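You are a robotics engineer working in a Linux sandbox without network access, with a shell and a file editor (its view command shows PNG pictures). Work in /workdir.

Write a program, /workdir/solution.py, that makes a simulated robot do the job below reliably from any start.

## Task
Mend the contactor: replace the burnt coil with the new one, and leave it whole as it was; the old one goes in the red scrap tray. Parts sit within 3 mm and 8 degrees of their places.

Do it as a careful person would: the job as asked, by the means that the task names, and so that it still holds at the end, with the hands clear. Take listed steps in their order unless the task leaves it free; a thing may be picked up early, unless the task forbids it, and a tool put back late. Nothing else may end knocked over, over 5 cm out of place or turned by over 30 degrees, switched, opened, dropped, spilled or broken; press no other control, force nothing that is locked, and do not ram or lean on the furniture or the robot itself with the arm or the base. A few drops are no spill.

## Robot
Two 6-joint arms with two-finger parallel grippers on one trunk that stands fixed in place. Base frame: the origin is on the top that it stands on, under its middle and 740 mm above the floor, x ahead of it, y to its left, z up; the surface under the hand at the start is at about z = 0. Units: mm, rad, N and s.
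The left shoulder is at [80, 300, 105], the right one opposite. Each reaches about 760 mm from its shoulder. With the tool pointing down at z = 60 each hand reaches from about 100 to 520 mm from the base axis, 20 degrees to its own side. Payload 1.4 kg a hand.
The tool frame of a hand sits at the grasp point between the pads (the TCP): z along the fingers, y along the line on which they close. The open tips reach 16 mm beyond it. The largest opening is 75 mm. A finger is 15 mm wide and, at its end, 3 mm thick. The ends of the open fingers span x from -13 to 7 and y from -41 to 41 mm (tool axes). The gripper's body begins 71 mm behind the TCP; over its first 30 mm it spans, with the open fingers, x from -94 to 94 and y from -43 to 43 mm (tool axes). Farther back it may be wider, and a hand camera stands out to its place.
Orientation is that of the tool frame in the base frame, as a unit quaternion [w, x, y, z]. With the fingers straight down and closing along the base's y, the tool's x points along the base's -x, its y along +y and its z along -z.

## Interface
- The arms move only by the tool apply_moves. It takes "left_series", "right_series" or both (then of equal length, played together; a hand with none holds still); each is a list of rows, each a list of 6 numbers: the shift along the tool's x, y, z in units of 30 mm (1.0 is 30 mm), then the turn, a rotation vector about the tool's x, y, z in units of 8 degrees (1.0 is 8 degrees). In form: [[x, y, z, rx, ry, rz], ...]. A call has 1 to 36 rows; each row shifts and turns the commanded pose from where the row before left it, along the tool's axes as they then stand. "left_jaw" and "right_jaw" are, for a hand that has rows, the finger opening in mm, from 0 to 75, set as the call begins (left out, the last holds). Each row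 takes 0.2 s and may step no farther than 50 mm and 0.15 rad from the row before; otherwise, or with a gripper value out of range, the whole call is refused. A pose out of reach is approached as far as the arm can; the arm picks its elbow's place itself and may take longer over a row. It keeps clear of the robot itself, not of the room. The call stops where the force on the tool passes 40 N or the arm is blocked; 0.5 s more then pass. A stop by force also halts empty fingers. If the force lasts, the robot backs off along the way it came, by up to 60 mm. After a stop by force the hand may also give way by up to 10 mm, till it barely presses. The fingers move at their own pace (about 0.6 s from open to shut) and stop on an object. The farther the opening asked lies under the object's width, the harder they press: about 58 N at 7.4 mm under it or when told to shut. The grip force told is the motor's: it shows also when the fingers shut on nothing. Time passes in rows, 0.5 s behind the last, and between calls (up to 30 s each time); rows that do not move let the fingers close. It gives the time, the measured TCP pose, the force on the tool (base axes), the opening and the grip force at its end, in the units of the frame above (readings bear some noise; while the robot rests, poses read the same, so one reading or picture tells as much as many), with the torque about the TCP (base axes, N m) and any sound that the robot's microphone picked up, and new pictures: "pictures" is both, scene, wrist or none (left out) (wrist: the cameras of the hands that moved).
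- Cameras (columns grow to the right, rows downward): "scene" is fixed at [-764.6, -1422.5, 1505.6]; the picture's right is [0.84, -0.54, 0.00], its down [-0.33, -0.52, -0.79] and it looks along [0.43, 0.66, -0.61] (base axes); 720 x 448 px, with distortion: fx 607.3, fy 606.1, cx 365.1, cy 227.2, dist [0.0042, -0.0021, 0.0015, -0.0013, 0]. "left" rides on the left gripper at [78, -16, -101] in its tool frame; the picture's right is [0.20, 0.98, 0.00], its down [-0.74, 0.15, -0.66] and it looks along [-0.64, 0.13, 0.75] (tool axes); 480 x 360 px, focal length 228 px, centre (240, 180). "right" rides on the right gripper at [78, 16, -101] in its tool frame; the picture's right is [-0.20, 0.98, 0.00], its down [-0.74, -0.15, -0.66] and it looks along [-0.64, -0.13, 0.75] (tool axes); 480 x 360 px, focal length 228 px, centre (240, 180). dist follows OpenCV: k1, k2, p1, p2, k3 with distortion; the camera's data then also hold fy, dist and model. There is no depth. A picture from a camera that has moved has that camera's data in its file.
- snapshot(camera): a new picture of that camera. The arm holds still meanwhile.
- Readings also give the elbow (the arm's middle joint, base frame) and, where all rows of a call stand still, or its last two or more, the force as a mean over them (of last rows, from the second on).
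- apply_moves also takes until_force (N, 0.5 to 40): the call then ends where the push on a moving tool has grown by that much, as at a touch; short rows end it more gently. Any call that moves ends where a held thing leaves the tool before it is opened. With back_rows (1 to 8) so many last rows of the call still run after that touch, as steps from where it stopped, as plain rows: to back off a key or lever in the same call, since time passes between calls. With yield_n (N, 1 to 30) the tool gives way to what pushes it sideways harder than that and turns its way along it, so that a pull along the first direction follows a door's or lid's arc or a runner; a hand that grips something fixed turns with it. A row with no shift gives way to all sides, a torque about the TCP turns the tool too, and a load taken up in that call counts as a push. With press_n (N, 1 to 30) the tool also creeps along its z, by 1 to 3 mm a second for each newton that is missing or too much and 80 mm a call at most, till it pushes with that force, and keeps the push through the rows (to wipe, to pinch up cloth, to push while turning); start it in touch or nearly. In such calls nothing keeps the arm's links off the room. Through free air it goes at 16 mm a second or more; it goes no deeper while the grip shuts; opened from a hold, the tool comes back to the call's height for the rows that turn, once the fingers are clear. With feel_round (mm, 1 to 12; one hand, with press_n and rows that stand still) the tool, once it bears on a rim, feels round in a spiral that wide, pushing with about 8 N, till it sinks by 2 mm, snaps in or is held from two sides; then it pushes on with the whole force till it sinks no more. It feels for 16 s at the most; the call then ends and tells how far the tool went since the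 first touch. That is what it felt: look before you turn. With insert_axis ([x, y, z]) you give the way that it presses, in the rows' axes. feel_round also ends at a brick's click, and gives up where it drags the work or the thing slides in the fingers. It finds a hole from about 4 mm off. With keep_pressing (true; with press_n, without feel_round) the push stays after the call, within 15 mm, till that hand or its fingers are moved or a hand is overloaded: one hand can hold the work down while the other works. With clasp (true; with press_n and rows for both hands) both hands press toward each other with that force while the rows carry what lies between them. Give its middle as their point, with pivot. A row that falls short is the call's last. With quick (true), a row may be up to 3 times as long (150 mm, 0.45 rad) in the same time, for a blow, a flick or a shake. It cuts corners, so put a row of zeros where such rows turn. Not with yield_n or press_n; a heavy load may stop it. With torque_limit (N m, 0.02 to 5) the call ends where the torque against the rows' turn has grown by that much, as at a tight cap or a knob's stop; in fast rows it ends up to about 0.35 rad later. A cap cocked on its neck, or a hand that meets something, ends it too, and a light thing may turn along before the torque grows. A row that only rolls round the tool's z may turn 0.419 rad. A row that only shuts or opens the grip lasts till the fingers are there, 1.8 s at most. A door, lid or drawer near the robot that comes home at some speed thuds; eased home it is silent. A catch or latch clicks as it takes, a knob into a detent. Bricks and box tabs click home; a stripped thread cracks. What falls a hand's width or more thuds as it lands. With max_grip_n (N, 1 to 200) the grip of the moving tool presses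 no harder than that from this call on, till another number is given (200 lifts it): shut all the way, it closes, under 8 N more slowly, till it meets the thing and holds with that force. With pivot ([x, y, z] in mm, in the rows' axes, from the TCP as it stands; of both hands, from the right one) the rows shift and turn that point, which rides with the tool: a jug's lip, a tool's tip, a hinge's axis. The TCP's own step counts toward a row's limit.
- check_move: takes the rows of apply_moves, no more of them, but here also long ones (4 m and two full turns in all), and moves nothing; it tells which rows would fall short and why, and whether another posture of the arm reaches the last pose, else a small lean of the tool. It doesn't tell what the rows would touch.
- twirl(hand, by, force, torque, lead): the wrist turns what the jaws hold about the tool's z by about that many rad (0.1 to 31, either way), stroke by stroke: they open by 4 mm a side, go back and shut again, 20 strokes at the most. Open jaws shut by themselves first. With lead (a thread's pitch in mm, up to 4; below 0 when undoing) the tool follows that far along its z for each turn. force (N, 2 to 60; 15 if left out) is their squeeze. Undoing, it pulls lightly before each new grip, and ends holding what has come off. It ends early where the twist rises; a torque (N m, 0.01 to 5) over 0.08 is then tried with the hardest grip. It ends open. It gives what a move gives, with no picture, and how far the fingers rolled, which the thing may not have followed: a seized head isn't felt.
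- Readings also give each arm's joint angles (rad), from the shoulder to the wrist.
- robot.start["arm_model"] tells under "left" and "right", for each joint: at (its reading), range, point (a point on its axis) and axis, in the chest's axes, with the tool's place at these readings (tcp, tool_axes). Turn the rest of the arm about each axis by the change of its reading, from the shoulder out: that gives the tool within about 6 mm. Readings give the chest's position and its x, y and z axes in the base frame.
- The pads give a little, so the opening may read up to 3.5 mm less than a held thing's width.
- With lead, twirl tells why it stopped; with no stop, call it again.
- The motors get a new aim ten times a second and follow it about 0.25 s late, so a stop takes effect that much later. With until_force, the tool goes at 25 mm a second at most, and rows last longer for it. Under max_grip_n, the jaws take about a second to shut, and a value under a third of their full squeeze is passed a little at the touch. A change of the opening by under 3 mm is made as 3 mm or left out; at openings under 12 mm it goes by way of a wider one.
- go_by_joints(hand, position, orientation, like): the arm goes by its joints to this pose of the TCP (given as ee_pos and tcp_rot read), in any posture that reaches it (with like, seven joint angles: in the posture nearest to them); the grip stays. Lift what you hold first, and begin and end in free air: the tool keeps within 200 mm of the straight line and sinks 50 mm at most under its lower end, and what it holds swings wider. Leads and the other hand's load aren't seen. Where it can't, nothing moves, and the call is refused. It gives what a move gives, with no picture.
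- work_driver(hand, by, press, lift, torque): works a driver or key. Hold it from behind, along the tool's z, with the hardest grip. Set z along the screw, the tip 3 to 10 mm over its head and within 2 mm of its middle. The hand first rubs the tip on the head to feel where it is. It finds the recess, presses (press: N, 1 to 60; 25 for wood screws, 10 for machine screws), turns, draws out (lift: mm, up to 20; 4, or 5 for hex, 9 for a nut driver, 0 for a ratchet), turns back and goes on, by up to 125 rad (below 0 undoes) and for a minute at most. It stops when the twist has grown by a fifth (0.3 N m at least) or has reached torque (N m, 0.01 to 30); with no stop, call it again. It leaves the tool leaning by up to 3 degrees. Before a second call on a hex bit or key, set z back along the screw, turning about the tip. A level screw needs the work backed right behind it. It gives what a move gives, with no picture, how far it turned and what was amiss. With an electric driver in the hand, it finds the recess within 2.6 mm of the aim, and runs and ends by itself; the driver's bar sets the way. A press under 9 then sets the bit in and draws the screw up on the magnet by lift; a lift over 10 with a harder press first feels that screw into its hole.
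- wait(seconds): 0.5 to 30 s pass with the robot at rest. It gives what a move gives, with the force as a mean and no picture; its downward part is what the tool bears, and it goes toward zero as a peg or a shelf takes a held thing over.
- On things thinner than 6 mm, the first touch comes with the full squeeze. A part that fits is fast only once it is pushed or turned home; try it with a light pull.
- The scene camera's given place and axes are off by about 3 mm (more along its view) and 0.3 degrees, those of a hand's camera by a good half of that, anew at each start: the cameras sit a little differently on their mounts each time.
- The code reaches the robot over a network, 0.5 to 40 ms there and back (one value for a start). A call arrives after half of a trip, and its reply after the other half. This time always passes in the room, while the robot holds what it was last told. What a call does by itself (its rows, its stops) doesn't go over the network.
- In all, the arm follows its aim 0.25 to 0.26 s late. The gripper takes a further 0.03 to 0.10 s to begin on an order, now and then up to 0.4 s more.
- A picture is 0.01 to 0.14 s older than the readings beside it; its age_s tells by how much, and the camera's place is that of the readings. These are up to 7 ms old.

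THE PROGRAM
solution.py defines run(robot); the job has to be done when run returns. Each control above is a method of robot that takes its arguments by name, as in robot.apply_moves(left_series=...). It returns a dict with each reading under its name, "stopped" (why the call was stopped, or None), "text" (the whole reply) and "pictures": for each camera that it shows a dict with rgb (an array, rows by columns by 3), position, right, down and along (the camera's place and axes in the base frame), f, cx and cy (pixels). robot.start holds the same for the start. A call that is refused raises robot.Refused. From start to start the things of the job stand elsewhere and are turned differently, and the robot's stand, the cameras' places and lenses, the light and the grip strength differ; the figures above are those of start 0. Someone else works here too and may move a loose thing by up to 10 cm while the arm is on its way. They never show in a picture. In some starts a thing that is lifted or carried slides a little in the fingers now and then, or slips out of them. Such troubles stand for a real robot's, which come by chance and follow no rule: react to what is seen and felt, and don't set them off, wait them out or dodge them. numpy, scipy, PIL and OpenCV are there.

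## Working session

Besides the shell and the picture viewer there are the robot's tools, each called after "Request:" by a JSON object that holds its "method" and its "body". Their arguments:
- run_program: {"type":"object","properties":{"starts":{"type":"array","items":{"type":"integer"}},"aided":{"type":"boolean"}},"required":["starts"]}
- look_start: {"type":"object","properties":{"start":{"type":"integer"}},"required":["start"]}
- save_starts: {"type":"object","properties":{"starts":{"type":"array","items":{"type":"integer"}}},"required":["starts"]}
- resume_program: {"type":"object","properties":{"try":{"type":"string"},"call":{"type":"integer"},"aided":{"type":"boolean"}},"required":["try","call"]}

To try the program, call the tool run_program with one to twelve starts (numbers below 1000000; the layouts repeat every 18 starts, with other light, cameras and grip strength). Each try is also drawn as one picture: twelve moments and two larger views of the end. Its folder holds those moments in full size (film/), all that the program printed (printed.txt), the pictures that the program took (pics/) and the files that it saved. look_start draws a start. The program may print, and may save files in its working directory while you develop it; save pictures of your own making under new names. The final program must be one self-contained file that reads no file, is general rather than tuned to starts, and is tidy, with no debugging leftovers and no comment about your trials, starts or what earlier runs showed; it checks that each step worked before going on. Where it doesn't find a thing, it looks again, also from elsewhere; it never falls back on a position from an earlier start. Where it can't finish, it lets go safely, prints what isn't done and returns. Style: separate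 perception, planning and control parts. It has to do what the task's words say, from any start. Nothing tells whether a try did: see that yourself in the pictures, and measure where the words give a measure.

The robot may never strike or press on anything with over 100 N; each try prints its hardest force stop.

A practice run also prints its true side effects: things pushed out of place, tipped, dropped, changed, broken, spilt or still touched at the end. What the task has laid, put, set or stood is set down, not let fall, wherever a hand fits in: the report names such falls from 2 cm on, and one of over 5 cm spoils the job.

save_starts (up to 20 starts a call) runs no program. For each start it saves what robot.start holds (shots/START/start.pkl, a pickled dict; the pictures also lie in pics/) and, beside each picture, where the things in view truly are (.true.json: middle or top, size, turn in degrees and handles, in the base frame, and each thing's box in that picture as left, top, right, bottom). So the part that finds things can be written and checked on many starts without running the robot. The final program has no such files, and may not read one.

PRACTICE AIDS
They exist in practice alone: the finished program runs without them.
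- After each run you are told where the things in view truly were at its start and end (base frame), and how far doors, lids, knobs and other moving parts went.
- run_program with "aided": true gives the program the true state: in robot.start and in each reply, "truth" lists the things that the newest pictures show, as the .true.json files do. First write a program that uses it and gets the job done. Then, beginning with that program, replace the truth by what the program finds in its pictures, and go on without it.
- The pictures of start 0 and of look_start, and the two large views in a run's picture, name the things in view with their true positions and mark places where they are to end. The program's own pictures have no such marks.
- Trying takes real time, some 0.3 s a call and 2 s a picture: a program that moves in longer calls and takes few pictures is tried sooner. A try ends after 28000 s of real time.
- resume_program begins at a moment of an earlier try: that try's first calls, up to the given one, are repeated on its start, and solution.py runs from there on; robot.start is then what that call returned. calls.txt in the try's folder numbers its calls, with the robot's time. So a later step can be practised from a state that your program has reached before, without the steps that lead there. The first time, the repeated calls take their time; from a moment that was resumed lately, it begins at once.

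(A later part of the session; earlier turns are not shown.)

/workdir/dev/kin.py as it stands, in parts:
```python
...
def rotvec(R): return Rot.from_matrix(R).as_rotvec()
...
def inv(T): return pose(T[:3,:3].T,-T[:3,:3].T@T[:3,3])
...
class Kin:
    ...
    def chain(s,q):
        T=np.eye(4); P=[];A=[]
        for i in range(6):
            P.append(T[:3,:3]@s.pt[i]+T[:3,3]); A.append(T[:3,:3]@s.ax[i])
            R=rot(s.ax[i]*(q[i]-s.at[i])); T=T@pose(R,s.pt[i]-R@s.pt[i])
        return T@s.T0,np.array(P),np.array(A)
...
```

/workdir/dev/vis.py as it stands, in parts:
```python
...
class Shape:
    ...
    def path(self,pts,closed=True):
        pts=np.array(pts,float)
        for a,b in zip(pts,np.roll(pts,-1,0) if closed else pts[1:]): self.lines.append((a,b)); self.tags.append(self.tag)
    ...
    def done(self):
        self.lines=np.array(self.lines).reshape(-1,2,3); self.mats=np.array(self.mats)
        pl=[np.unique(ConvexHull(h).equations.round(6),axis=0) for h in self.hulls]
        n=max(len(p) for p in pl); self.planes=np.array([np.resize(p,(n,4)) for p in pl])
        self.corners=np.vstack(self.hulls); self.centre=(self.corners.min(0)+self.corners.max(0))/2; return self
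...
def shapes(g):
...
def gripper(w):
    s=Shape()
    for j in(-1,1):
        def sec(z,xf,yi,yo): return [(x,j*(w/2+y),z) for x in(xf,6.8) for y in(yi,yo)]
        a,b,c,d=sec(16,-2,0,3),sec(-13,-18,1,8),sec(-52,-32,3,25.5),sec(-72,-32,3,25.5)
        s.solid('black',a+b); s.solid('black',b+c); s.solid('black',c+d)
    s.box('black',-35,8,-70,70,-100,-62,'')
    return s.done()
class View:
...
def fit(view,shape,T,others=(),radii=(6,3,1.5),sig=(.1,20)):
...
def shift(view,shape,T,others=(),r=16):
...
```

```bash
cd /workdir; cat dev/vis.py; cat dev/dims.txt; cat solution.py
```

```text
import numpy as np, cv2
from scipy.spatial import ConvexHull, cKDTree
from kin import *
def tone(rgb):
    l=np.log(np.asarray(rgb,np.float32)+15)
    return np.stack([l.mean(-1),l[...,0]-l[...,1],l[...,2]-l[...,1]],-1)
MAT=dict(bench=((195,150,108),.5,.12),plate=((105,125,140),.35,.05),paper=((235,232,215),.25,.05),black=((58,58,60),.45,.06),
 steel=((140,140,140),.9,.15),grey=((200,200,196),.3,.05),red=((150,58,46),.4,.15),copper=((230,130,70),.5,.2),yellow=((215,185,45),.35,.2),burnt=((70,58,48),.6,.1),brass=((170,145,70),.8,.4))
MI={k:i for i,k in enumerate(MAT)}; MT=tone([v[0] for v in MAT.values()]); MS=np.array([(v[1],v[2],v[2]) for v in MAT.values()])
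class Shape:
    def __init__(self):
        self.hulls=[]; self.lines=[]; self.tags=[]; self.tag=''; self.mats=[]
    def solid(self,m,pts):
        self.hulls.append(np.array(pts,float)); self.mats.append(MI[m]); return self
    def path(self,pts,closed=True):
        pts=np.array(pts,float)
        for a,b in zip(pts,np.roll(pts,-1,0) if closed else pts[1:]): self.lines.append((a,b)); self.tags.append(self.tag)
    def prism(self,m,outline,z0,z1,edges='tsb'):
        lo=[(x,y,z0) for x,y in outline]; hi=[(x,y,z1) for x,y in outline]
        self.solid(m,lo+hi)
        if 't' in edges: self.path(hi)
        if 'b' in edges: self.path(lo)
        if 's' in edges:
            for a,b in zip(lo,hi): self.path([a,b],False)
    def box(self,m,x0,x1,y0,y1,z0,z1,edges='tsb'): self.prism(m,rect(x0,x1,y0,y1),z0,z1,edges)
    def mark(self,m,outline,z): self.prism(m,outline,z-.5,z+.05,'t')
    def done(self):
        self.lines=np.array(self.lines).reshape(-1,2,3); self.mats=np.array(self.mats)
        pl=[np.unique(ConvexHull(h).equations.round(6),axis=0) for h in self.hulls]
        n=max(len(p) for p in pl); self.planes=np.array([np.resize(p,(n,4)) for p in pl])
        self.corners=np.vstack(self.hulls); self.centre=(self.corners.min(0)+self.corners.max(0))/2; return self
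def rect(x0,x1,y0,y1): return [(x0,y0),(x1,y0),(x1,y1),(x0,y1)]
def disc(x,y,r,n=8,ph=0): return [(x+r*np.cos(ph+2*np.pi*i/n),y+r*np.sin(ph+2*np.pi*i/n)) for i in range(n)]
G=dict(px=84.7,py=74.7,pz=8,pb=1,l0=82.3,l1=72.3,ly=56,lz=8,bx=77,by=67,bz=11,br=5.5,bph=0,f0=37,f1=23,fy=45.5,fz=12,ax=50,ay=29,az=26,
 lx=47,lyy=26,ez=53,e0=21,e1=28,ey=10,ecx=6,ecy=9,ecz=53,spx=38,spr=5,spz=63.5,
 cz=89,rx=34,ry=18,rz=71,pg=5,pgz=109,sy=12,sw=3.5,sl=30,sz=90.5,
 kz=98.5,kx=22,ky=22.5,w0=76,w1=90,wy0=24,wy1=12,wy2=6,wx=50.2,hx=9,hy=8,scx=37,scy=18,scr=6,scz=99,vx=50,vy=29,vz=26,vt=114,
 ox=19,oy=23,oz0=31,oz1=61,obx=8,oby=11,p0=14,p1=20,ppx=5,
 mx=28,my=10,m0=63.5,m1=78.5,tx=44,ty=7,tz=65.5,m2=55.5,me=21,mc=7)
try: G.update(eval(open('/workdir/dev/dims.txt').read()))
except FileNotFoundError: pass
def shapes(g):
    globals().update(g); S={}
    s=Shape(); s.tag='plate'; s.box('plate',-px,px,-py,py,pb,pz,'tb'); s.tag='label'; s.mark('paper',rect(-l0,-l1,-ly,ly),pz+.1)
    for i in(-1,1):
        for j in(-1,1):
            s.tag='bolt'; s.prism('steel',disc(i*bx,j*by,br,6,bph/10),pz,bz,'t')
            s.tag='foot'; s.box('steel',i*f1,i*f0,j*29,j*fy,pz,fz,''); s.path([(i*f1,j*31,fz),(i*f1,j*fy,fz),(i*f0,j*fy,fz),(i*f0,j*31,fz)],False)
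        s.tag='leg'; s.box('steel',i*e0,i*e1,-ey,ey,31,ez,'ts'); s.tag='spring'; s.prism('steel',disc(i*spx,0,spr),31,spz,'t')
    s.tag='base'; s.box('black',-ax,ax,-ay,ay,pz,az); s.box('black',-lx,lx,-lyy,lyy,az,30,''); s.tag='core'; s.box('steel',-ecx,ecx,-ecy,ecy,31,ecz,'t')
    S['base']=s.done()
    s=Shape(); s.tag='body'; s.box('grey',-vx,vx,-vy,vy,vz,kz); s.tag='block'; s.box('black',-kx,kx,-ky,ky,kz,vt); s.tag='hole'; s.path([(x,y,vt) for x,y in rect(-hx,hx,-hy,hy)])
    for i in(-1,1):
        for a,b in((-wy0,-wy1),(-wy2,wy2),(wy1,wy0)): s.tag='window'; s.box('black',i*49,i*wx,a,b,w0,w1,''); s.path([(i*wx,a,w0),(i*wx,b,w0),(i*wx,b,w1),(i*wx,a,w1)])
        for y in(-scy,0,scy): s.tag='screw'; s.mark('steel',disc(i*scx,y,scr,8),scz)
    S['cover']=s.done()
    s=Shape(); s.tag='body'; s.box('red',-rx,rx,-ry,ry,rz,cz); s.tag='peg'; s.box('copper',-pg,pg,-pg,pg,cz,pgz,'ts')
    for y in(-sy,0,sy): s.tag='strip'; s.box('copper',-sl,sl,y-sw,y+sw,cz,sz,'t')
    S['carrier']=s.done()
    s=Shape(); s.tag='body'; s.box('steel',-mx,mx,-my,my,m0,m1,'ts')
    for i in(-1,1):
        s.tag='tab'; s.box('steel',i*mx,i*tx,-ty,ty,m0,tz,'t'); s.tag='leg'; s.box('steel',i*me,i*mx,-my,my,m2,m0,'sb')
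        s.path([(-me,i*my,m0),(-mc,i*my,m0)],False); s.path([(me,i*my,m0),(mc,i*my,m0)],False)
    s.box('steel',-mc,mc,-my,my,m2,m0,'sb')
    S['armature']=s.done()
    for n,m in(('old','burnt'),('new','yellow')):
        s=Shape(); s.tag='body'; s.box(m,-ox,ox,-oy,oy,oz0,oz1); s.tag='bore'; s.mark('brass' if n=='new' else 'steel',rect(-obx,obx,-oby,oby),oz1)
        for j in(-1,1): s.tag='pad'; s.mark('brass',rect(-ppx,ppx,j*p0,j*p1),oz1)
        S[n]=s.done()
    return S
def gripper(w):
    s=Shape()
    for j in(-1,1):
        def sec(z,xf,yi,yo): return [(x,j*(w/2+y),z) for x in(xf,6.8) for y in(yi,yo)]
        a,b,c,d=sec(16,-2,0,3),sec(-13,-18,1,8),sec(-52,-32,3,25.5),sec(-72,-32,3,25.5)
        s.solid('black',a+b); s.solid('black',b+c); s.solid('black',c+d)
    s.box('black',-35,8,-70,70,-100,-62,'')
    return s.done()
class View:
    def __init__(self,p):
        self.f=p['f']; self.c=np.array([p['cx']-.5,p['cy']-.5]); self.rgb=p['rgb']; self.img=cv2.GaussianBlur(p['rgb'].astype(np.float32),(0,0),.6)
        self.size=np.array(p['rgb'].shape[1::-1])
        U,_,V=np.linalg.svd(np.array([p['right'],p['down'],p['along']]).T); self.pose=pose(U@V,p['position'])
    def project(self,X): return X[...,:2]/np.maximum(X[...,2:],1)*self.f+self.c
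    def rays(self,uv): return np.c_[(uv-self.c)/self.f,np.ones(len(uv))]
    def at(self,uv):
        sh=uv.shape[:-1]; m=uv.reshape(sh[0],-1,2).astype(np.float32)
        return cv2.remap(self.img,m[...,0],m[...,1],cv2.INTER_CUBIC,borderMode=cv2.BORDER_REPLICATE).reshape(*sh,3).clip(0)
def app(T,X): return X@T[:3,:3].T+T[:3,3]
def entry(X,shape,T,grow=0):
    Ti=inv(T); o=Ti[:3,3]; D=(X@Ti[:3,:3].T).astype(np.float32); P=shape.planes.transpose(1,0,2)
    num=(grow-(P[...,:3]@o+P[...,3])).astype(np.float32)[...,None]; den=(P[...,:3].astype(np.float32)@D.T)
    t=num/np.where(np.abs(den)<1e-9,np.float32(1e-9),den)
    tin=np.where(den<0,t,0).max(0); tout=np.where(den>=0,t,np.inf).min(0)
    return np.where(tin<tout,tin,np.inf)
def hidden(X,shape,T,grow): return (entry(X,shape,T,grow)<1).any(0)
def material(view,uv,items):
    R=view.rays(uv); t=np.vstack([entry(R,s,T) for s,T,_ in items]+[np.full((1,len(uv)),1e4)])
    return np.concatenate([s.mats for s,_,_ in items]+[[0]])[t.argmin(0)]
def samples(view,shape,T,others,step=2.5):
    L=shape.lines; E=app(T,L); uv=view.project(E); ln=np.linalg.norm(uv[:,1]-uv[:,0],axis=1)
    n=np.clip(np.round((ln-1.5)/step),0,150).astype(int); idx=np.repeat(np.arange(len(L)),n)
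    t=(np.arange(len(idx))-np.repeat(np.cumsum(n)-n,n)+.8)/(n[idx]+.6)
    P=L[idx,0]+t[:,None]*(L[idx,1]-L[idx,0]); X=app(T,P); u=view.project(X)
    ok=(X[:,2]>20)&(u>2).all(1)&(u<view.size-3).all(1); P,X,idx=P[ok],X[ok],idx[ok]
    ok=~hidden(X,shape,T,-.25)
    for s,To,g in others: ok[ok]=~hidden(X[ok],s,To,g)
    P,X,idx=P[ok],X[ok],idx[ok]
    d=E[idx,1]-E[idx,0]; tan=d[:,:2]*X[:,2:]-X[:,:2]*d[:,2:]; tan/=np.linalg.norm(tan,axis=1)[:,None]+1e-9
    nor=np.c_[-tan[:,1],tan[:,0]]; u=view.project(X); w=np.ones(len(P))
    if len(P):
        pr=cKDTree(u).query_pairs(2.8,output_type='ndarray'); i,j=pr.T; gap=np.abs(((u[i]-u[j])*nor[i]).sum(1))
        cl=(idx[i]!=idx[j])&(np.abs((nor[i]*nor[j]).sum(1))>.9)&(gap>.4)&(gap<2.2)
        w[i[cl]]=w[j[cl]]=.25
    m=material(view,np.r_[u-1.3*nor,u+1.3*nor],[(shape,T,0),*others]).reshape(2,-1)
    return P,nor,idx,w,m
def profile(view,u,nor,m,r):
    s=np.arange(-r-2,r+2.01,.5); tan=np.c_[nor[:,1],-nor[:,0]]
    base=u[:,None]+s[None,:,None]*nor[:,None]
    prof=sum(view.at(base+k*tan[:,None]) for k in(-1.2,0,1.2))/3
    g=np.linalg.norm(prof[:,4:-2]-prof[:,2:-4],axis=2); a,b,c=g[:,:-2],g[:,1:-1],g[:,2:]
    off=s[4:-4]+np.clip(.25*(a-c)/np.minimum(a-2*b+c,-1e-6),-.3,.3)
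    t=tone(prof); step=t[:,7:-1]-t[:,1:-7]; D=(MT[m[1]]-MT[m[0]])[:,None]; sd=np.hypot(MS[m[0]],MS[m[1]])[:,None]*[1,.8,.8]+.15*np.abs(D)
    al=np.clip((step*D/sd**2).sum(2)/((D**2/sd**2).sum(2)+1e-6),.6,1.2)[...,None]
    like=np.exp(-.5*(((step-al*D)/sd)**2).sum(2))
    floor=np.where((m==0).any(0),.2,.05)[:,None]
    return off,((b>=c)&(b>a))*b**2/(b**2+8**2)*np.minimum(1,floor+1.5*like)
def move(T,x,c):
    R=rot(x[:3]); return pose(R,c-R@c+x[3:])@T
def fit(view,shape,T,others=(),radii=(6,3,1.5),sig=(.1,20)):
    T0=T; c=app(T,shape.centre); W=np.diag(1/np.repeat(sig,3)**2); x=np.zeros(6)
    for r in radii:
        P,nor,idx,w0,m=samples(view,shape,T,others)
        if len(P)<8: return T,0,None
        u=view.project(app(T,P)); off,st=profile(view,u,nor,m,r); i=np.arange(len(P))
        for k in r*np.array([.5,.45,.4,.3,.25,.25]):
            X=app(T,P); E=off-((view.project(X)-u)*nor).sum(1)[:,None]
            p=st*np.exp(-.5*(E/k)**2); j=p.argmax(1); e=E[i,j]; w=w0*p[i,j]*st[i,j]/(p.sum(1)+.15)
            g=np.c_[nor,-(nor*X[:,:2]).sum(1)/X[:,2]]*view.f/X[:,2:]; Jm=np.c_[np.cross(X-c-x[3:],g),g]
            ww=w/(k*2.5)**2
            H=Jm.T@(Jm*ww[:,None]); dx=np.linalg.solve(H+W,Jm.T@(ww*e)-W@x)
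            x=np.r_[rotvec(rot(dx[:3])@rot(x[:3])),x[3:]+dx[3:]]; T=move(T0,x,c)
    q=(w0*(st*np.exp(-.5*(E/.7)**2)).max(1)).sum()/w0.sum()
    return T,q,(P,nor,idx,w,u+off[i,j,None]*nor,e)
def shift(view,shape,T,others=(),r=16):
    P,nor,idx,w0,m=samples(view,shape,T,others,4)
    if len(P)<8: return T
    u=view.project(app(T,P)); R=int(r*1.5); off,st=profile(view,u,nor,m,R)
    st=np.maximum.reduce([np.roll(st,k,1)*np.exp(-.5*(k/3)**2) for k in range(-6,7)])
    d=np.stack(np.meshgrid(np.arange(-r,r+1),np.arange(-r,r+1)),-1).reshape(-1,2)
    k=np.round((d@nor.T+R)*2).astype(int); best=d[(st[np.arange(len(P)),k]@w0).argmax()]
    c=app(T,P).mean(0); c2=c+np.r_[best*c[2]/view.f,0]; a=np.cross(c,c2)/np.linalg.norm(c)/np.linalg.norm(c2)
    return pose(rot(a),[0,0,0])@T
def draw(view,items,k=3,g=.8):
    im=cv2.resize(view.rgb[:,:,::-1],None,fx=k,fy=k,interpolation=cv2.INTER_CUBIC); im=(255*(im/255.)**g).astype(np.uint8)
    for shape,T,others in items:
        P,nor,idx,w,m=samples(view,shape,T,others); u=view.project(app(T,P))
        if not len(P): continue
        off,st=profile(view,u,nor,m,1.5); q=(st*np.exp(-.5*(off/.7)**2)).max(1)
        for p,a,b in zip(u,q,w): cv2.circle(im,tuple(((p+.5)*k*8-4).astype(int)),9,(255,255,0) if b<1 else (0,255,0) if a>.4 else (255,0,255),-1,cv2.LINE_AA,3)
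    return im
{'px': 83.9, 'py': 74.01, 'pz': 8.5, 'pb': -0.01, 'l0': 82.3, 'l1': 72.3, 'ly': 56.0, 'lz': 8.0, 'bx': 76.09, 'by': 66.28, 'bz': 11.22, 'br': 5.18, 'bph': -4.27, 'f0': 37.02, 'f1': 23.19, 'fy': 44.57, 'fz': 12.27, 'ax': 49.75, 'ay': 28.97, 'az': 25.11, 'lx': 47.0, 'lyy': 26.0, 'ez': 51.5, 'e0': 21.12, 'e1': 29.23, 'ey': 10.05, 'ecx': 5.61, 'ecy': 8.6, 'ecz': 52.55, 'spx': 38.08, 'spr': 5.5, 'spz': 64.45, 'cz': 89.61, 'rx': 34.01, 'ry': 17.99, 'rz': 71.04, 'pg': 4.98, 'pgz': 109.5, 'sy': 11.99, 'sw': 3.57, 'sl': 31.16, 'sz': 90.81, 'kz': 98.28, 'kx': 21.95, 'ky': 22.43, 'w0': 75.91, 'w1': 90.24, 'wy0': 23.98, 'wy1': 11.98, 'wy2': 5.96, 'wx': 49.95, 'hx': 11.31, 'hy': 7.83, 'scx': 36.21, 'scy': 18.25, 'scr': 5.01, 'scz': 98.22, 'vx': 49.93, 'vy': 28.96, 'vz': 26.03, 'vt': 114.16, 'ox': 19.02, 'oy': 23.14, 'oz0': 31.03, 'oz1': 61.18, 'obx': 8.6, 'oby': 11.21, 'p0': 13.94, 'p1': 21.08, 'ppx': 5.79, 'mx': 29.24, 'my': 9.93, 'm0': 64.85, 'm1': 78.46, 'tx': 44.06, 'ty': 7.14, 'tz': 66.54, 'm2': 55.48, 'me': 20.7, 'mc': 6.97}import sys; sys.path.insert(0,'/workdir/dev')
from lib import *
def run(robot):
    c=[t for t in robot.start['truth'] if t['name']=='contactor cover'][0]
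    C=pose(rot([0,0,np.radians(c['yaw']+90)]),[*c['centre'][:2],0]); pickle.dump(C,open('C.pkl','wb'))
    A={h:Arm(robot,h,robot.start) for h in('left','right')}
    home={h:P(230,s*330,170,0,20) for h,s in(('left',1),('right',-1))}
    for h,a in A.items():
        T=a.cmd.copy(); T[0,3]-=50; T[2,3]+=10; a.go(T); a.go(home[h])
    for h,s in(('left',1),('right',-1)):
        a=A[h]; o=A['left' if h=='right' else 'right']; o.go(P(150,-s*480,170,-s*50,20)); n=0
        for p in [(-40,s*60,170,-s*20,20),(-50,0,175,0,20),(-20,0,150,0,15),(-50,0,145,0,15),(-90,0,140,0,20),(-100,0,100,0,25),(-100,0,70,0,25),(-100,0,100,0,25),(-90,0,140,0,20),(-50,0,145,0,15),(-50,15,145,0,15),(-50,0,145,0,15),(-50,-15,145,0,15),(-50,0,145,0,15),(-50,0,145,8,15),(-50,0,145,0,15),(-50,0,145,0,23),(-50,0,145,0,15),(-50,s*40,145,-s*40,15),(-20,s*80,145,-s*60,20),(-40,s*60,170,-s*20,20)]:
            T=C@P(*p); n+=1
            if a.k.ik(T)[1]>.03: a.go(T); a.shot(f'{h}_{n:02d}')
        a.go(home[h]); o.go(home[o.h])
```

```bash
cd /workdir; cat /tmp/t1.py; cat /tmp/ba2.py; cat dev/mont.py; ls runs/007_start1 runs/004_start3 runs/005_start3 runs/006_start3; cat shots/3/*.true.json | head -c 2500; ls shots/3
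```

```text
import sys; sys.path.insert(0,'/workdir/dev')
from vis import *
import pickle,time
S=shapes(G); C=pose(np.eye(3),[300,50,0])
sets={'003_start3':{n:['cover'] for n in 'a1 a2 a2b a3'.split()},
'004_start3':{n:['carrier','armature','old'] for n in 'c0 c1 c2 c3 c4 c5 c6'.split()},
'006_start3':{**{f'd{i}':['armature','old'] for i in range(6)},**{f'f{i}':[] for i in range(6)},'car_pre':['carrier','armature','old'],'arm_pre':['armature','old'],'old_pre':['old']},
'005_start3':{f'e{i}':['old'] for i in range(6)}}
out=[];ims=[]
for run,fs in sets.items():
  for n,parts in fs.items():
    d=pickle.load(open(f'runs/{run}/{n}.pkl','rb')); v=View(d['pic']); t=time.time()
    T=inv(v.pose)@C; grip=(gripper(d['w']),inv(v.pose)@d['T'],2.5)
    def oth(T,skip): return [grip]+[(S[p],T,.8) for p in ['base']+parts if p!=skip]
    T=shift(v,S['base'],T,oth(T,'base'))
    T,q,_=fit(v,S['base'],T,oth(T,'base'),(6,)); T,q,_=fit(v,S['base'],T,oth(T,'base'),(3,1.5))
    Ttrue=C@inv(T)@inv(v.pose)@d['T']; E=inv(d['T'])@Ttrue
    items=[(S['base'],T,oth(T,'base'))]; s=''; PP={'base':T}
    for p in parts:
        Tp,qp,_=fit(v,S[p],shift(v,S[p],T,oth(T,p),4),oth(T,p),(3,1.5),(.03,3)); items.append((S[p],Tp,oth(T,p))); PP[p]=Tp; D=inv(T)@Tp; c=S[p].corners.mean(0)
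        s+=f' {p} {qp:.2f} {(app(D,c)-c).round(1)}'
    print(n,f'q {q:.2f}','err',(Ttrue[:3,3]-d['T'][:3,3]).round(1),np.degrees(rotvec(Ttrue[:3,:3]@d['T'][:3,:3].T)).round(1),s,round(time.time()-t,2))
    out.append((f'runs/{run}/{n}.pkl',parts,PP))
    if n in('a1','a3','c3','c5','d2','f1'): ims.append(draw(v,items,3)[:780,300:1140])
pickle.dump(out,open('/tmp/fits.pkl','wb'))
cv2.imwrite('/tmp/v.png',np.vstack([np.hstack(ims[i:i+2]) for i in range(0,4,2)]))
import sys; sys.path.insert(0,'/workdir/dev')
import vis; from vis import *
import pickle
from scipy.optimize import least_squares
F=pickle.load(open('/tmp/fits.pkl','rb'))
g=dict(G); K=list(g); g0=np.array([g[k] for k in K])
hard=dict(vx=50,vy=29,vz=26,vt=114,rx=34,ry=18,rz=71,ox=19,oy=23,oz0=31,oz1=61,tx=44,my=10,m2=55.5,m1=78.5,ax=50,ay=29,az=26,pz=8)
mu=np.array([hard.get(k,g[k]) for k in K]); sd=np.array([.12 if k in hard else 2. for k in K])
V=[(View(d['pic']),d) for d in (pickle.load(open(f,'rb')) for f,_,_ in F)]
poses=[PP['base'] for _,_,PP in F]; off={p:np.zeros(3) for p in('base','cover','carrier','armature','old')}
for it,r in enumerate((3,3,2,2,1.5,1.5,1.5)):
    S=shapes(g); dL={}
    for k in K:
        S2=shapes({**g,k:g[k]+.1}); dL[k]={p:(S2[p].lines-S[p].lines)/.1 for p in S}
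    shapes(g); n=len(K)+6*len(F)+2; H=np.zeros((n,n)); b=np.zeros(n); rs=[]
    for fi,((v,d),(f,parts,_),T) in enumerate(zip(V,F,poses)):
        grip=(gripper(d['w']),inv(v.pose)@d['T'],2.5)
        for p in ['base']+parts:
            P,nor,idx,w0,m=samples(v,S[p],T,[grip]+[(S[o],T,.8) for o in ['base']+parts if o!=p])
            if len(P)<3: continue
            X=app(T,P); u=v.project(X); o,st=profile(v,u,nor,m,r); pr=st*np.exp(-.5*(o/(.4*r))**2); j=pr.argmax(1); i=np.arange(len(P)); e=o[i,j]; w=w0*pr[i,j]*st[i,j]/(pr.sum(1)+.15)*(.3 if p in('old','armature','carrier') else 1)
            gr=np.c_[nor,-(nor*X[:,:2]).sum(1)/X[:,2]]*v.f/X[:,2:]; L=S[p].lines[idx]; t=(np.linalg.norm(P-L[:,0],axis=1)/np.linalg.norm(L[:,1]-L[:,0],axis=1))[:,None]
            Jm=np.zeros((len(P),n))
            for ki,k in enumerate(K): D=dL[k][p][idx]; Jm[:,ki]=((D[:,0]*(1-t)+D[:,1]*t)@T[:3,:3].T*gr).sum(1)
            Jm[:,len(K)+6*fi:len(K)+6*fi+6]=np.c_[np.cross(X,gr),gr]
            H+=Jm.T@(Jm*w[:,None]); b+=Jm.T@(w*e); rs.append((p,np.sqrt((w*e*e).sum()/w.sum()),w.sum()/w0.sum()))
    x0=np.array([g[k] for k in K]); H[range(len(K)),range(len(K))]+=1/sd**2; b[:len(K)]+=(mu-x0)/sd**2; H+=1e-6*np.eye(n)
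    dx=np.linalg.solve(H,b); g={k:float(x) for k,x in zip(K,x0+dx[:len(K)])}
    poses=[move(T,dx[len(K)+6*i:][:6],np.zeros(3)) for i,T in enumerate(poses)]
    print(it,{p:np.mean([x[1:] for x in rs if x[0]==p],0).round(2).tolist() for p in off})
print({k:round(x,1) for k,x in g.items()}); open('/workdir/dev/dims.txt','w').write(repr({k:round(x,2) for k,x in g.items()}))
import sys,pickle,numpy as np,cv2
def mont(files,out='/tmp/v.png',cols=2,scale=1.6):
    ims=[]
    for f in files:
        im=pickle.load(open(f,'rb'))['pic']['rgb'][:,:,::-1].copy() if f.endswith('pkl') else cv2.imread(f)
        im=cv2.resize(im,(int(480*scale),int(360*scale)),interpolation=cv2.INTER_CUBIC)
        cv2.putText(im,f.split('/')[-1],(5,20),0,.6,(0,255,0),2); ims.append(im)
    while len(ims)%cols: ims.append(ims[0]*0)
    cv2.imwrite(out,np.vstack([np.hstack(ims[i:i+cols]) for i in range(0,len(ims),cols)]))
if __name__=='__main__':
    mont(sys.argv[3:],cols=int(sys.argv[1]),scale=float(sys.argv[2]))
runs/004_start3:
a3.pkl
a4.pkl
a5.pkl
a6.pkl
a7.pkl
a8.pkl
c0.pkl
c1.pkl
c2.pkl
c3.pkl
c4.pkl
c5.pkl
c6.pkl
calls.txt
film
film.png
pics
printed.txt
solution.py

runs/005_start3:
arm_down.pkl
arm_grip.pkl
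arm_left.pkl
arm_left2.pkl
arm_left3.pkl
arm_pre.pkl
arm_up.pkl
calls.txt
car_down.pkl
car_grip.pkl
car_left.pkl
car_left2.pkl
car_left3.pkl
car_pre.pkl
car_up.pkl
d0.pkl
d1.pkl
d2.pkl
d3.pkl
d4.pkl
d5.pkl
e0.pkl
e1.pkl
e2.pkl
e3.pkl
e4.pkl
e5.pkl
film
film.png
pics
printed.txt
solution.py

runs/006_start3:
arm_down.pkl
arm_grip.pkl
arm_left.pkl
arm_left2.pkl
arm_left3.pkl
arm_pre.pkl
arm_u0.pkl
arm_u1.pkl
arm_u2.pkl
arm_up107.pkl
arm_up117.pkl
arm_up127.pkl
arm_up87.pkl
arm_up97.pkl
calls.txt
car_down.pkl
car_grip.pkl
car_left.pkl
car_left2.pkl
car_left3.pkl
car_pre.pkl
car_u0.pkl
car_u1.pkl
car_u2.pkl
car_up102.pkl
car_up112.pkl
car_up122.pkl
car_up132.pkl
car_up92.pkl
cov_u0.pkl
cov_u1.pkl
cov_u2.pkl
cv0.pkl
d0.pkl
d1.pkl
d2.pkl
d3.pkl
d4.pkl
d5.pkl
f0.pkl
f1.pkl
f2.pkl
f3.pkl
f4.pkl
f5.pkl
film
film.png
n0.pkl
n1.pkl
n2.pkl
n3.pkl
old_down.pkl
old_grip.pkl
old_left.pkl
old_left2.pkl
old_left3.pkl
old_pre.pkl
old_u0.pkl
old_u1.pkl
old_u2.pkl
old_up105.pkl
old_up65.pkl
old_up75.pkl
old_up85.pkl
old_up95.pkl
pics
printed.txt
solution.py

runs/007_start1:
C.pkl
calls.txt
film
film.png
left_01.pkl
left_02.pkl
left_03.pkl
left_04.pkl
left_05.pkl
left_06.pkl
left_07.pkl
left_08.pkl
left_09.pkl
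left_10.pkl
left_11.pkl
left_12.pkl
left_13.pkl
left_14.pkl
left_15.pkl
left_16.pkl
left_17.pkl
left_18.pkl
left_19.pkl
left_20.pkl
left_21.pkl
pics
printed.txt
right_01.pkl
right_02.pkl
right_03.pkl
right_04.pkl
right_05.pkl
right_06.pkl
right_07.pkl
right_08.pkl
right_09.pkl
right_10.pkl
right_11.pkl
right_12.pkl
right_13.pkl
right_14.pkl
right_15.pkl
right_16.pkl
right_17.pkl
right_18.pkl
right_19.pkl
right_20.pkl
right_21.pkl
solution.py
pics
start.pklcat: 'shots/3/*.true.json': No such file or directory
```

View /workdir/start0/pics/000_scene.png

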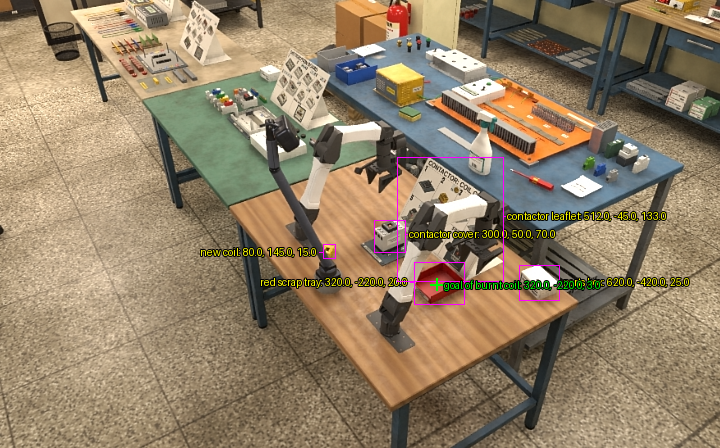

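```bash
cd /workdir; cat > /tmp/t2.py <<'E'
import sys; sys.path.insert(0,'/workdir/dev')
from vis import *
import pickle,time,glob
S=shapes(G)
out=[]
for st in (1,4,7,10,14,16):
  C=pickle.load(open(f'runs/007_start{st}/C.pkl','rb'))
  for h in('left','right'):
    for f in sorted(glob.glob(f'runs/007_start{st}/{h}_*.pkl')):
        d=pickle.load(open(f,'rb')); v=View(d['pic'])
        T=inv(v.pose)@C; grip=(gripper(d['w']),inv(v.pose)@d['T'],2.5)
        whole=Shape(); 
        for p in('base','cover'):
            whole.hulls+=S[p].hulls; whole.mats+=list(S[p].mats); whole.lines+=list(S[p].lines)
        if 'W' not in globals():
            whole.hulls=[x for x in whole.hulls]; W=whole.done()
        T=shift(v,W,T,[grip],24)
        T,q,_=fit(v,W,T,[grip],(8,6)); T,q,_=fit(v,W,T,[grip],(3,1.5))
        Ttrue=C@inv(T)@inv(v.pose)@d['T']
        out.append(dict(st=st,h=h,f=f,T=d['T'],Ttrue=Ttrue,q=d['q'],qual=q,cmd=d['cmd'],Tc=T))
        if f[-6:-4] in('01','02','03','05','07','10','12','14','16','18','19','20'): print(st,h[0],f[-6:-4],f'q {q:.2f}','err',(Ttrue[:3,3]-d['T'][:3,3]).round(1),np.degrees(rotvec(Ttrue[:3,:3]@d['T'][:3,:3].T)).round(1))
pickle.dump(out,open('/tmp/f7.pkl','wb'))
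E
python3 /tmp/t2.py
```

```text
1 l 01 q 0.72 err [-1.4  3.3 -5.8] [ 0.3  1.7 -1.1]
1 l 02 q 0.78 err [-0.6  4.1 -6.7] [ 0.9  1.7 -0.7]
1 l 03 q 0.80 err [-1.6  3.3 -6.1] [ 0.6  1.7 -0.9]
1 l 05 q 0.72 err [-0.   5.4 -7.3] [ 1.2  1.8 -0.7]
1 l 07 q 0.62 err [-1.2  6.5 -5.6] [ 1.5  1.8 -0.5]
1 l 10 q 0.71 err [-1.3  3.6 -6.2] [ 0.8  1.9 -0.8]
1 l 12 q 0.74 err [ 0.2  4.7 -6. ] [ 0.8  1.9 -0.5]
1 l 14 q 0.73 err [-1.3  3.7 -6.4] [ 0.8  2.  -0.8]
1 l 16 q 0.72 err [-0.9  3.8 -6.1] [ 0.8  2.  -0.6]
1 l 18 q 0.72 err [-1.   3.5 -6.2] [ 0.8  1.9 -0.8]
1 l 19 q 0.72 err [-2.4  3.3 -5.4] [ 0.4  1.6 -1.1]
1 l 20 q 0.69 err [-2.8  1.7 -5.3] [-0.1  1.3 -1. ]
1 r 01 q 0.75 err [ 1.1 -4.5 -2.2] [-2.3 -0.9  2. ]
1 r 02 q 0.81 err [ 0.6 -3.8 -3.3] [-2.5 -0.8  1.9]
1 r 03 q 0.81 err [-1.6 -2.6 -3.1] [-2.4 -0.7  2.2]
1 r 05 q 0.74 err [ 1.1 -3.9 -3.5] [-2.6 -0.8  2. ]
1 r 07 q 0.63 err [ 1.  -3.4 -3.1] [-2.7 -1.1  1.7]
1 r 10 q 0.77 err [-0.9 -2.6 -2.9] [-2.4 -0.8  2.3]
1 r 12 q 0.75 err [-1.2 -2.9 -3.4] [-2.5 -0.6  2.3]
1 r 14 q 0.78 err [ 1.2 -3.8 -3. ] [-2.4 -0.7  1.9]
1 r 16 q 0.77 err [ 0.7 -3.8 -3. ] [-2.4 -0.6  2. ]
1 r 18 q 0.77 err [-0.7 -2.8 -3. ] [-2.4 -0.7  2.3]
1 r 19 q 0.75 err [-0.1 -3.7 -2.4] [-2.1 -1.2  2.4]
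1 r 20 q 0.65 err [ 0.2 -3.7 -2.6] [-2.  -1.3  2. ]
4 l 01 q 0.57 err [ 4.4 13.8 -8.5] [3.3 0.4 2. ]
4 l 05 q 0.70 err [11.1 15.2 -7.6] [3.7 0.8 1.6]
4 l 07 q 0.60 err [11.3 16.8 -7.9] [3.9 0.2 1.7]
4 l 19 q 0.68 err [ 5.6 14.4 -7.1] [3.6 1.4 1.2]
4 l 20 q 0.64 err [ 2.9 14.5 -7.6] [3.3 1.8 1.3]
4 r 01 q 0.76 err [-5.  -0.5 -0.6] [ 1.2  0.1 -0.7]
4 r 02 q 0.77 err [-5.6  0.7 -1.2] [ 0.8  0.4 -1.2]
4 r 03 q 0.77 err [-5.8  1.2 -0.7] [ 0.8  0.  -1. ]
4 r 05 q 0.72 err [-5.8  0.7 -0.9] [ 0.6  0.6 -1.3]
4 r 07 q 0.62 err [-6.7 -0.  -1.1] [ 0.5  0.4 -1.4]
4 r 10 q 0.71 err [-5.9  1.  -0.7] [ 0.7  0.4 -1. ]
4 r 12 q 0.71 err [-6.   1.3 -0.5] [ 0.7  0.4 -1.1]
4 r 14 q 0.71 err [-4.7  0.3 -0.7] [ 0.7  0.4 -1.3]
4 r 16 q 0.71 err [-5.2  0.4 -0.5] [ 0.8  0.5 -1.3]
4 r 18 q 0.72 err [-6.   1.2 -0.6] [ 0.7  0.4 -1.1]
4 r 19 q 0.72 err [-5.7 -1.2  0.4] [ 0.9 -0.  -0.6]
4 r 20 q 0.65 err [-4.1 -1.8  0.8] [ 1.  -0.3 -0.8]
7 l 01 q 0.59 err [-2.4  6.2 -5.4] [ 1.3  2.4 -1.8]
7 l 03 q 0.72 err [-3.2  4.8 -5.8] [ 1.4  2.4 -1.5]
7 l 05 q 0.55 err [-1.   6.5 -7.6] [ 2.5  2.7 -0.8]
7 l 07 q 0.49 err [-0.5  8.8 -7.7] [ 2.9  2.6 -0.5]
7 l 10 q 0.60 err [-2.4  5.1 -6.2] [ 1.7  2.8 -1.3]
7 l 12 q 0.63 err [-1.2  5.7 -6.4] [ 1.7  2.8 -1.2]
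7 l 14 q 0.62 err [-0.9  5.9 -6.5] [ 1.8  2.8 -1. ]
7 l 16 q 0.60 err [-1.1  5.7 -6.5] [ 1.7  2.9 -1. ]
7 l 18 q 0.60 err [-2.6  5.1 -6.2] [ 1.7  2.8 -1.3]
7 l 19 q 0.53 err [-2.3  5.9 -5.6] [ 1.4  2.1 -2. ]
7 l 20 q 0.51 err [-2.4  5.7 -4.9] [ 0.7  1.8 -2.4]
7 r 01 q 0.70 err [ 2.9  1.1 -2.8] [ 0.4 -0.9 -2. ]
7 r 02 q 0.68 err [ 4.3  1.6 -2.2] [ 0.3 -1.1 -2.2]
7 r 03 q 0.70 err [ 2.5  1.6 -2.1] [ 0.  -1.2 -2. ]
7 r 05 q 0.59 err [ 4.9  2.3 -2.2] [ 0.4 -0.9 -2.1]
7 r 07 q 0.58 err [ 4.4  2.4 -1.7] [ 0.5 -1.  -2.1]
7 r 10 q 0.62 err [ 3.3  2.  -2.5] [ 0.1 -1.  -2. ]
7 r 12 q 0.61 err [ 3.5  2.3 -2.9] [ 0.  -0.9 -2.1]
7 r 14 q 0.62 err [ 4.5  1.2 -2.4] [ 0.1 -1.  -2.3]
7 r 16 q 0.63 err [ 4.5  1.4 -2.5] [ 0.1 -0.9 -2.3]
7 r 18 q 0.62 err [ 3.2  2.2 -2.5] [ 0.1 -0.9 -2.1]
7 r 19 q 0.68 err [ 0.3  1.7 -2.2] [-0.  -0.9 -1.9]
7 r 20 q 0.63 err [-1.6  0.9 -2.3] [-0.4 -0.5 -2.1]
10 l 01 q 0.74 err [ 2.6  9.8 -6. ] [1.1 3.1 1.6]
10 l 02 q 0.82 err [ 5.5 11.6 -6.2] [1.8 2.5 2. ]
10 l 03 q 0.83 err [ 3.5  9.9 -4.7] [1.7 2.6 1.9]
10 l 05 q 0.73 err [ 6.7 13.2 -6.1] [2.3 2.3 2.1]
10 l 07 q 0.64 err [ 6.4 14.5 -6.3] [2.3 1.8 1.8]
10 l 10 q 0.77 err [ 4.5 10.7 -5. ] [1.9 2.7 1.9]
10 l 12 q 0.77 err [ 5.5 11.9 -5. ] [1.9 2.7 2.1]
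10 l 14 q 0.77 err [ 4.6 10.7 -5.3] [2.  2.8 1.9]
10 l 16 q 0.76 err [ 4.5 10.8 -5. ] [2.  2.7 2. ]
10 l 18 q 0.77 err [ 4.4 10.8 -5. ] [1.9 2.7 1.9]
10 l 19 q 0.71 err [ 1.8 10.2 -4.8] [1.7 3.  1.6]
10 l 20 q 0.64 err [-1.1  8.4 -5.2] [0.9 3.4 1.6]
10 r 01 q 0.77 err [-7.8  2.3  0.7] [1.3 0.5 0.8]
10 r 02 q 0.46 err [ 3.3  4.6 -0.9] [ 0.8  2.3 -0.1]
10 r 03 q 0.45 err [1.6 4.8 1. ] [ 1.   3.2 -0.4]
10 r 05 q 0.75 err [-8.4  4.2 -1.4] [0.5 1.2 0. ]
10 r 07 q 0.65 err [-9.8  3.4 -2.1] [ 0.3  0.9 -0.1]
10 r 10 q 0.76 err [-8.9  5.  -0.4] [0.9 0.8 0.4]
10 r 12 q 0.76 err [-9.2  5.1 -1.1] [0.8 0.7 0.4]
10 r 14 q 0.76 err [-6.9  3.9 -0.6] [ 0.9  0.9 -0. ]
10 r 16 q 0.75 err [-7.3  4.1 -0.4] [0.9 0.9 0.1]
10 r 18 q 0.75 err [-8.7  4.7 -0.7] [0.9 0.8 0.4]
10 r 19 q 0.75 err [-8.5  2.   0.8] [1.1 0.6 0.8]
10 r 20 q 0.69 err [-7.4  0.7  1.8] [ 1.3 -0.   0.8]
14 l 19 q 0.60 err [ 1.4  6.4 -3.9] [ 3.3  0.8 -4.8]
14 l 20 q 0.54 err [ 0.7  7.2 -4.7] [ 3.6  0.2 -4.8]
14 r 01 q 0.77 err [-0.2 -3.  -2.5] [-1.2  0.5 -3.6]
14 r 02 q 0.73 err [ 0.5 -1.7 -2.9] [-1.1 -0.1 -3.8]
14 r 03 q 0.74 err [-0.  -1.9 -2.5] [-1.3 -0.4 -3.6]
14 r 05 q 0.68 err [ 0.4 -2.2 -2.3] [-1.2 -0.1 -3.7]
14 r 07 q 0.58 err [-0.1 -3.4 -2. ] [-0.7 -0.2 -3.7]
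14 r 10 q 0.67 err [ 0.8 -1.8 -2.3] [-1.5 -0.3 -3.7]
14 r 12 q 0.67 err [-0.  -1.3 -2.3] [-1.5 -0.3 -3.6]
14 r 14 q 0.69 err [ 1.  -2.1 -2.1] [-1.4 -0.3 -3.8]
14 r 16 q 0.70 err [ 0.8 -2.  -2.5] [-1.5 -0.2 -3.7]
14 r 18 q 0.70 err [ 0.8 -1.9 -2.6] [-1.5 -0.3 -3.8]
14 r 19 q 0.73 err [-1.2 -3.4 -1. ] [-1.6 -0.1 -3.2]
14 r 20 q 0.64 err [-1.8 -3.6 -1.4] [-1.9  0.4 -3. ]
16 l 01 q 0.73 err [-4.7 -6.  -1.2] [-1.7 -1.6  1.6]
16 l 07 q 0.62 err [-5.8 -8.3 -1.6] [-1.6 -1.8  1.8]
16 l 19 q 0.71 err [-7.7 -5.2 -0.9] [-1.2 -1.6  1.4]
16 l 20 q 0.70 err [-6.8 -3.7 -0.4] [-1.1 -1.4  1.8]
16 r 01 q 0.74 err [  4.7 -11.4  -6.5] [-3.5  0.8  1.2]
16 r 02 q 0.78 err [  7.9 -11.9  -6.3] [-4.   0.3  1.1]
16 r 03 q 0.78 err [  4.6 -10.4  -5.9] [-3.9  0.7  1.3]
16 r 05 q 0.73 err [ 10.7 -12.4  -6.3] [-4.1 -0.1  1.1]
16 r 07 q 0.61 err [ 11.6 -13.   -5.3] [-4.1 -0.7  1. ]
16 r 10 q 0.73 err [  6.3 -11.4  -5.8] [-3.9  0.6  1.4]
16 r 12 q 0.76 err [  6.6 -11.3  -6.2] [-4.   0.6  1.3]
16 r 14 q 0.74 err [  7.2 -12.1  -6.1] [-3.9  0.7  1.1]
16 r 16 q 0.74 err [  7.2 -11.7  -6. ] [-3.9  0.7  1.1]
16 r 18 q 0.74 err [  6.2 -11.5  -5.9] [-3.9  0.6  1.3]
16 r 19 q 0.71 err [  5.3 -11.6  -5.5] [-3.7  0.3  1.4]
16 r 20 q 0.58 err [ 2.1 -9.5 -6.5] [-3.2  0.9  1.2]
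```

```bash
cd /workdir; cat > /tmp/t3.py <<'E'
import sys; sys.path.insert(0,'/workdir/dev')
from vis import *
import pickle
np.set_printoptions(suppress=True,linewidth=200)
D=pickle.load(open('/tmp/f7.pkl','rb'))
for st in (1,4,7,10,14,16):
  start=pickle.load(open(f'shots/{st}/start.pkl','rb'))
  for h in('left','right'):
    k=Kin(start,h); A=[];b=[];L=[]
    for d in D:
        if d['st']!=st or d['h']!=h or d['qual']<.48: continue
        F,P,Ax=k.chain(d['q']); T=d['T']
        Jm=np.vstack([np.cross(Ax,F[:3,3]-P).T,Ax.T]); R=T[:3,:3]
        M=np.block([[R,np.zeros((3,3))],[np.zeros((3,3)),R]])
        e=np.r_[d['Ttrue'][:3,3]-T[:3,3],rotvec(d['Ttrue'][:3,:3]@R.T)]
        A.append(np.c_[Jm,M,np.eye(6)]); b.append(e); L.append((d['f'][-6:-4],F[:3,3]-T[:3,3]))
    A=np.array(A);b=np.array(b); w=1/np.array([.5,.5,.5,.003,.003,.003])
    sd=np.r_[[.03]*6,[2]*3,[.005]*3,[.5]*3,[.002]*3]
    Aw=(A*w[:,None]).reshape(-1,18); H=Aw.T@Aw+np.diag(1/sd**2); x=np.linalg.solve(H,Aw.T@(b*w).ravel())
    r=b-A@x
    print(st,h,len(b),'dq',np.degrees(x[:6]).round(1),'mount',x[6:9].round(1),np.degrees(x[9:12]).round(1),'base',x[12:15].round(1),'rms',r[:,:3].std(0).round(2),np.degrees(r[:,3:].std(0)).round(2),'fk',np.array([l[1] for l in L]).mean(0).round(1),np.array([l[1] for l in L]).std(0).round(1))
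    if st in(1,) or (st,h)==(16,'right'):
        for l,rr in zip(L,r): print('    ',l[0],rr[:3].round(1),np.degrees(rr[3:]).round(2))
E
python3 /tmp/t3.py
```

```text
1 left 21 dq [-1.   0.3  1.   0.3 -1.6 -1.5] mount [-1.1 -1.2  0.6] [-0.1 -0.2  0.1] base [0.5 0.1 0.2] rms [0.58 0.59 0.57] [0.09 0.11 0.14] fk [-0.2  0.1 -0.1] [0.2 0.2 0.3]
     01 [0.1 0.7 0.7] [-0.22 -0.   -0.16]
     02 [-0.3  0.2 -0.1] [-0.07 -0.09  0.08]
     03 [-0.9 -0.8  0.1] [ 0.01 -0.18 -0.14]
     04 [ 0.7  0.1 -0.1] [0.02 0.14 0.18]
     05 [ 0.5  0.7 -0.9] [0.05 0.   0.05]
     06 [ 0.8  0.7 -0.7] [ 0.05 -0.17  0.07]
     07 [-0.3  0.3  1.2] [0.05 0.1  0.15]
     08 [ 0.8  0.8 -1. ] [ 0.06 -0.2   0.09]
     09 [-0.8 -0.2 -0.5] [-0.02 -0.18 -0.19]
     10 [-0.6 -0.6 -0. ] [-0.01  0.05 -0.03]
     11 [-0.1 -0.8 -0.2] [-0.01  0.04 -0.07]
     12 [1.  0.5 0.1] [0.01 0.04 0.22]
     13 [ 0.7  0.5 -0.3] [0.04 0.12 0.24]
     14 [-0.6 -0.6 -0.3] [ 0.04  0.09 -0.04]
     15 [-0.6 -0.9 -0.1] [-0.02  0.1  -0.07]
     16 [-0.2 -0.5  0.1] [0.05 0.09 0.11]
     17 [ 0.6  0.2 -0.1] [-0.05  0.04  0.08]
     18 [-0.3 -0.8 -0.1] [ 0.02  0.04 -0.04]
     19 [-0.6  0.3  0.8] [ 0.09 -0.04 -0.26]
     20 [-0.1 -0.3  1. ] [ 0.12 -0.09 -0.07]
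     21 [0.3 0.6 0.6] [-0.25 -0.04 -0.22]
1 right 21 dq [ 0.1  0.6 -0.4  0.9  1.  -2.3] mount [1.3 1.3 0.9] [ 0.4 -0.2 -0.1] base [0. 0. 0.] rms [0.85 0.54 0.39] [0.09 0.1  0.18] fk [-0.2  0.1 -0.1] [0.3 0.2 0.3]
     01 [ 0.8 -0.8  0.7] [0.16 0.08 0.16]
     02 [ 0.3 -0.4 -0. ] [ 0.07  0.01 -0.09]
     03 [-1.4  1.   0.2] [ 0.03 -0.14  0.12]
     04 [ 0.8 -0.2 -0.3] [-0.04  0.14 -0.16]
     05 [ 0.5 -0.6 -0.6] [-0.04  0.07 -0.11]
     06 [ 0.4 -0.1 -0.8] [-0.12 -0.2  -0.18]
     07 [ 0.2 -0.  -0.3] [-0.07 -0.16 -0.23]
     08 [ 0.1  0.  -0.7] [-0.11 -0.13 -0.19]
     09 [-1.1  0.4 -0. ] [0.04 0.01 0.11]
     10 [-1.   0.8  0.3] [ 0.05 -0.11  0.19]
     11 [ 1.2 -0.5  0.3] [-0.04  0.08 -0.28]
     12 [-1.3  0.7 -0.2] [-0.06  0.02  0.12]
     13 [-1.2  0.7  0. ] [-0.   -0.05  0.23]
     14 [ 1.  -0.3  0.2] [ 0.03  0.02 -0.18]
     15 [ 1.  -0.5  0.1] [ 0.03  0.04 -0.15]
     16 [ 0.7 -0.3  0.2] [ 0.04  0.13 -0.16]
     17 [ 0.5 -0.4 -0.3] [ 0.01  0.08 -0.1 ]
     18 [-0.8  0.6  0.2] [0.02 0.01 0.23]
     19 [-0.6  0.3  0.4] [-0.1  -0.02  0.33]
     20 [-0.4  0.4  0.4] [-0.18 -0.1   0.19]
     21 [ 0.5 -0.8  0.5] [ 0.19 -0.02  0.14]
4 left 10 dq [-1.7  0.2  1.4  2.1 -0.2 -0.1] mount [-1.9 -1.4  0.5] [-0.2 -0.2  0. ] base [ 0.1 -0.   0.3] rms [0.79 0.66 0.79] [0.15 0.45 0.24] fk [ 0.   0.1 -0. ] [0.2 0.2 0.3]
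4 right 21 dq [-0.5 -0.2  0.6 -0.7 -1.2  0.7] mount [ 3.2 -0.3 -2.7] [ 0.4 -0.3  0. ] base [-1.  -0.6 -0.2] rms [0.6  0.34 0.45] [0.11 0.11 0.19] fk [-0.1  0.   0. ] [0.2 0.2 0.2]
7 left 20 dq [-1.6  0.5  0.8  0.3 -3.1 -2.6] mount [ 1.1 -0.8 -0.8] [-0.2 -0.4  0.1] base [-0.   0.6  0.2] rms [0.72 0.45 0.59] [0.1  0.12 0.21] fk [-0.2  0.1 -0.2] [0.3 0.2 0.2]
7 right 21 dq [-0.1 -0.4  0.3 -0.1  0.9  1.9] mount [-0.7  2.5  2.8] [ 0.3 -0.   0. ] base [-0.3 -0.2 -0.2] rms [0.65 0.35 0.28] [0.11 0.1  0.16] fk [-0.1  0.  -0.1] [0.1 0.2 0.2]
10 left 21 dq [-2.   0.7  0.8  1.8 -1.1  0.2] mount [-3.3 -0.7 -0.8] [ 0.2 -0.2  0. ] base [ 2.2 -0.3  0.7] rms [0.63 1.01 0.51] [0.12 0.11 0.13] fk [-0.2  0.1 -0.2] [0.2 0.2 0.2]
10 right 18 dq [-0.2  0.2  0.2 -0.8 -2.  -0.4] mount [ 3.7  1.4 -3.4] [ 0.4 -0.5 -0. ] base [-1.2 -1.  -0.2] rms [0.94 0.53 0.69] [0.14 0.13 0.23] fk [-0.2  0.1 -0.1] [0.3 0.2 0.3]
14 left 2 dq [-0.4  0.3  0.8  0.6  0.1 -5.3] mount [-0.6 -3.  -1.3] [-0.1  0.1  0.2] base [ 0.1 -0.1  0.1] rms [0.22 0.26 0.32] [0.02 0.   0.07] fk [ 0.1  0.1 -0.4] [0.1 0.  0.3]
14 right 21 dq [ 0.2  0.3  0.6 -0.   1.6  3.2] mount [-1.2 -0.6 -1.6] [ 0.5 -0.1  0.1] base [0.1 0.1 0.1] rms [0.34 0.31 0.44] [0.12 0.11 0.15] fk [-0.1 -0.1 -0. ] [0.2 0.2 0.2]
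16 left 9 dq [ 1.  -0.1 -0.5 -0.5  1.1  2.4] mount [ 3.9 -2.   2.9] [-0.3 -0.4 -0. ] base [-0.3  0.4 -0.2] rms [0.64 0.39 0.4 ] [0.17 0.09 0.21] fk [ 0.3 -0.1  0. ] [0.2 0.3 0.3]
16 right 21 dq [-1.5  0.7  0.4  2.   0.8 -2.7] mount [-1.2  1.4  2.4] [ 0.  -0.  -0.1] base [2.1 0.4 0.4] rms [0.61 0.81 0.33] [0.14 0.08 0.14] fk [0.2 0.  0.2] [0.2 0.2 0.2]
     01 [ 0.1 -0.7 -0.2] [0.34 0.02 0.15]
     02 [-0.1 -0.1 -0.3] [ 0.1  -0.07 -0.08]
     03 [-1.5  2.1  0.6] [-0.08 -0.24  0.1 ]
     04 [0.2 0.2 0.2] [-0.12  0.08 -0.15]
     05 [ 1.  -1.1 -0.5] [ 0.    0.13 -0.07]
     06 [ 0.8 -1.1 -0.6] [ 0.02  0.   -0.16]
     07 [ 0.7 -0.7 -0.1] [ 0.13 -0.11 -0.11]
     08 [ 1.  -0.7 -0.3] [ 0.15 -0.02 -0.16]
     09 [-0.  -0.6 -0.3] [0.02 0.   0.15]
     10 [-0.7  0.9  0.3] [-0.08 -0.01  0.14]
     11 [0.1 0.  0.4] [-0.16  0.02 -0.22]
     12 [-0.6  0.9  0. ] [-0.12  0.02  0.09]
     13 [-0.2  1.1  0.1] [-0.03 -0.    0.14]
     14 [0.3 0.2 0. ] [-0.1   0.05 -0.12]
     15 [0.2 0.1 0.1] [-0.13  0.08 -0.1 ]
     16 [0.2 0.5 0.2] [-0.08  0.14 -0.11]
     17 [ 0.5  0.3 -0.1] [ 0.11  0.02 -0.03]
     18 [-0.9  0.8  0.3] [-0.08  0.    0.12]
     19 [ 0.  -1.   0.6] [-0.12 -0.08  0.24]
     20 [ 0.6 -0.3  0.2] [-0.06 -0.    0.16]
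     21 [ 0.2 -0.4 -0.4] [0.32 0.02 0.15]
```

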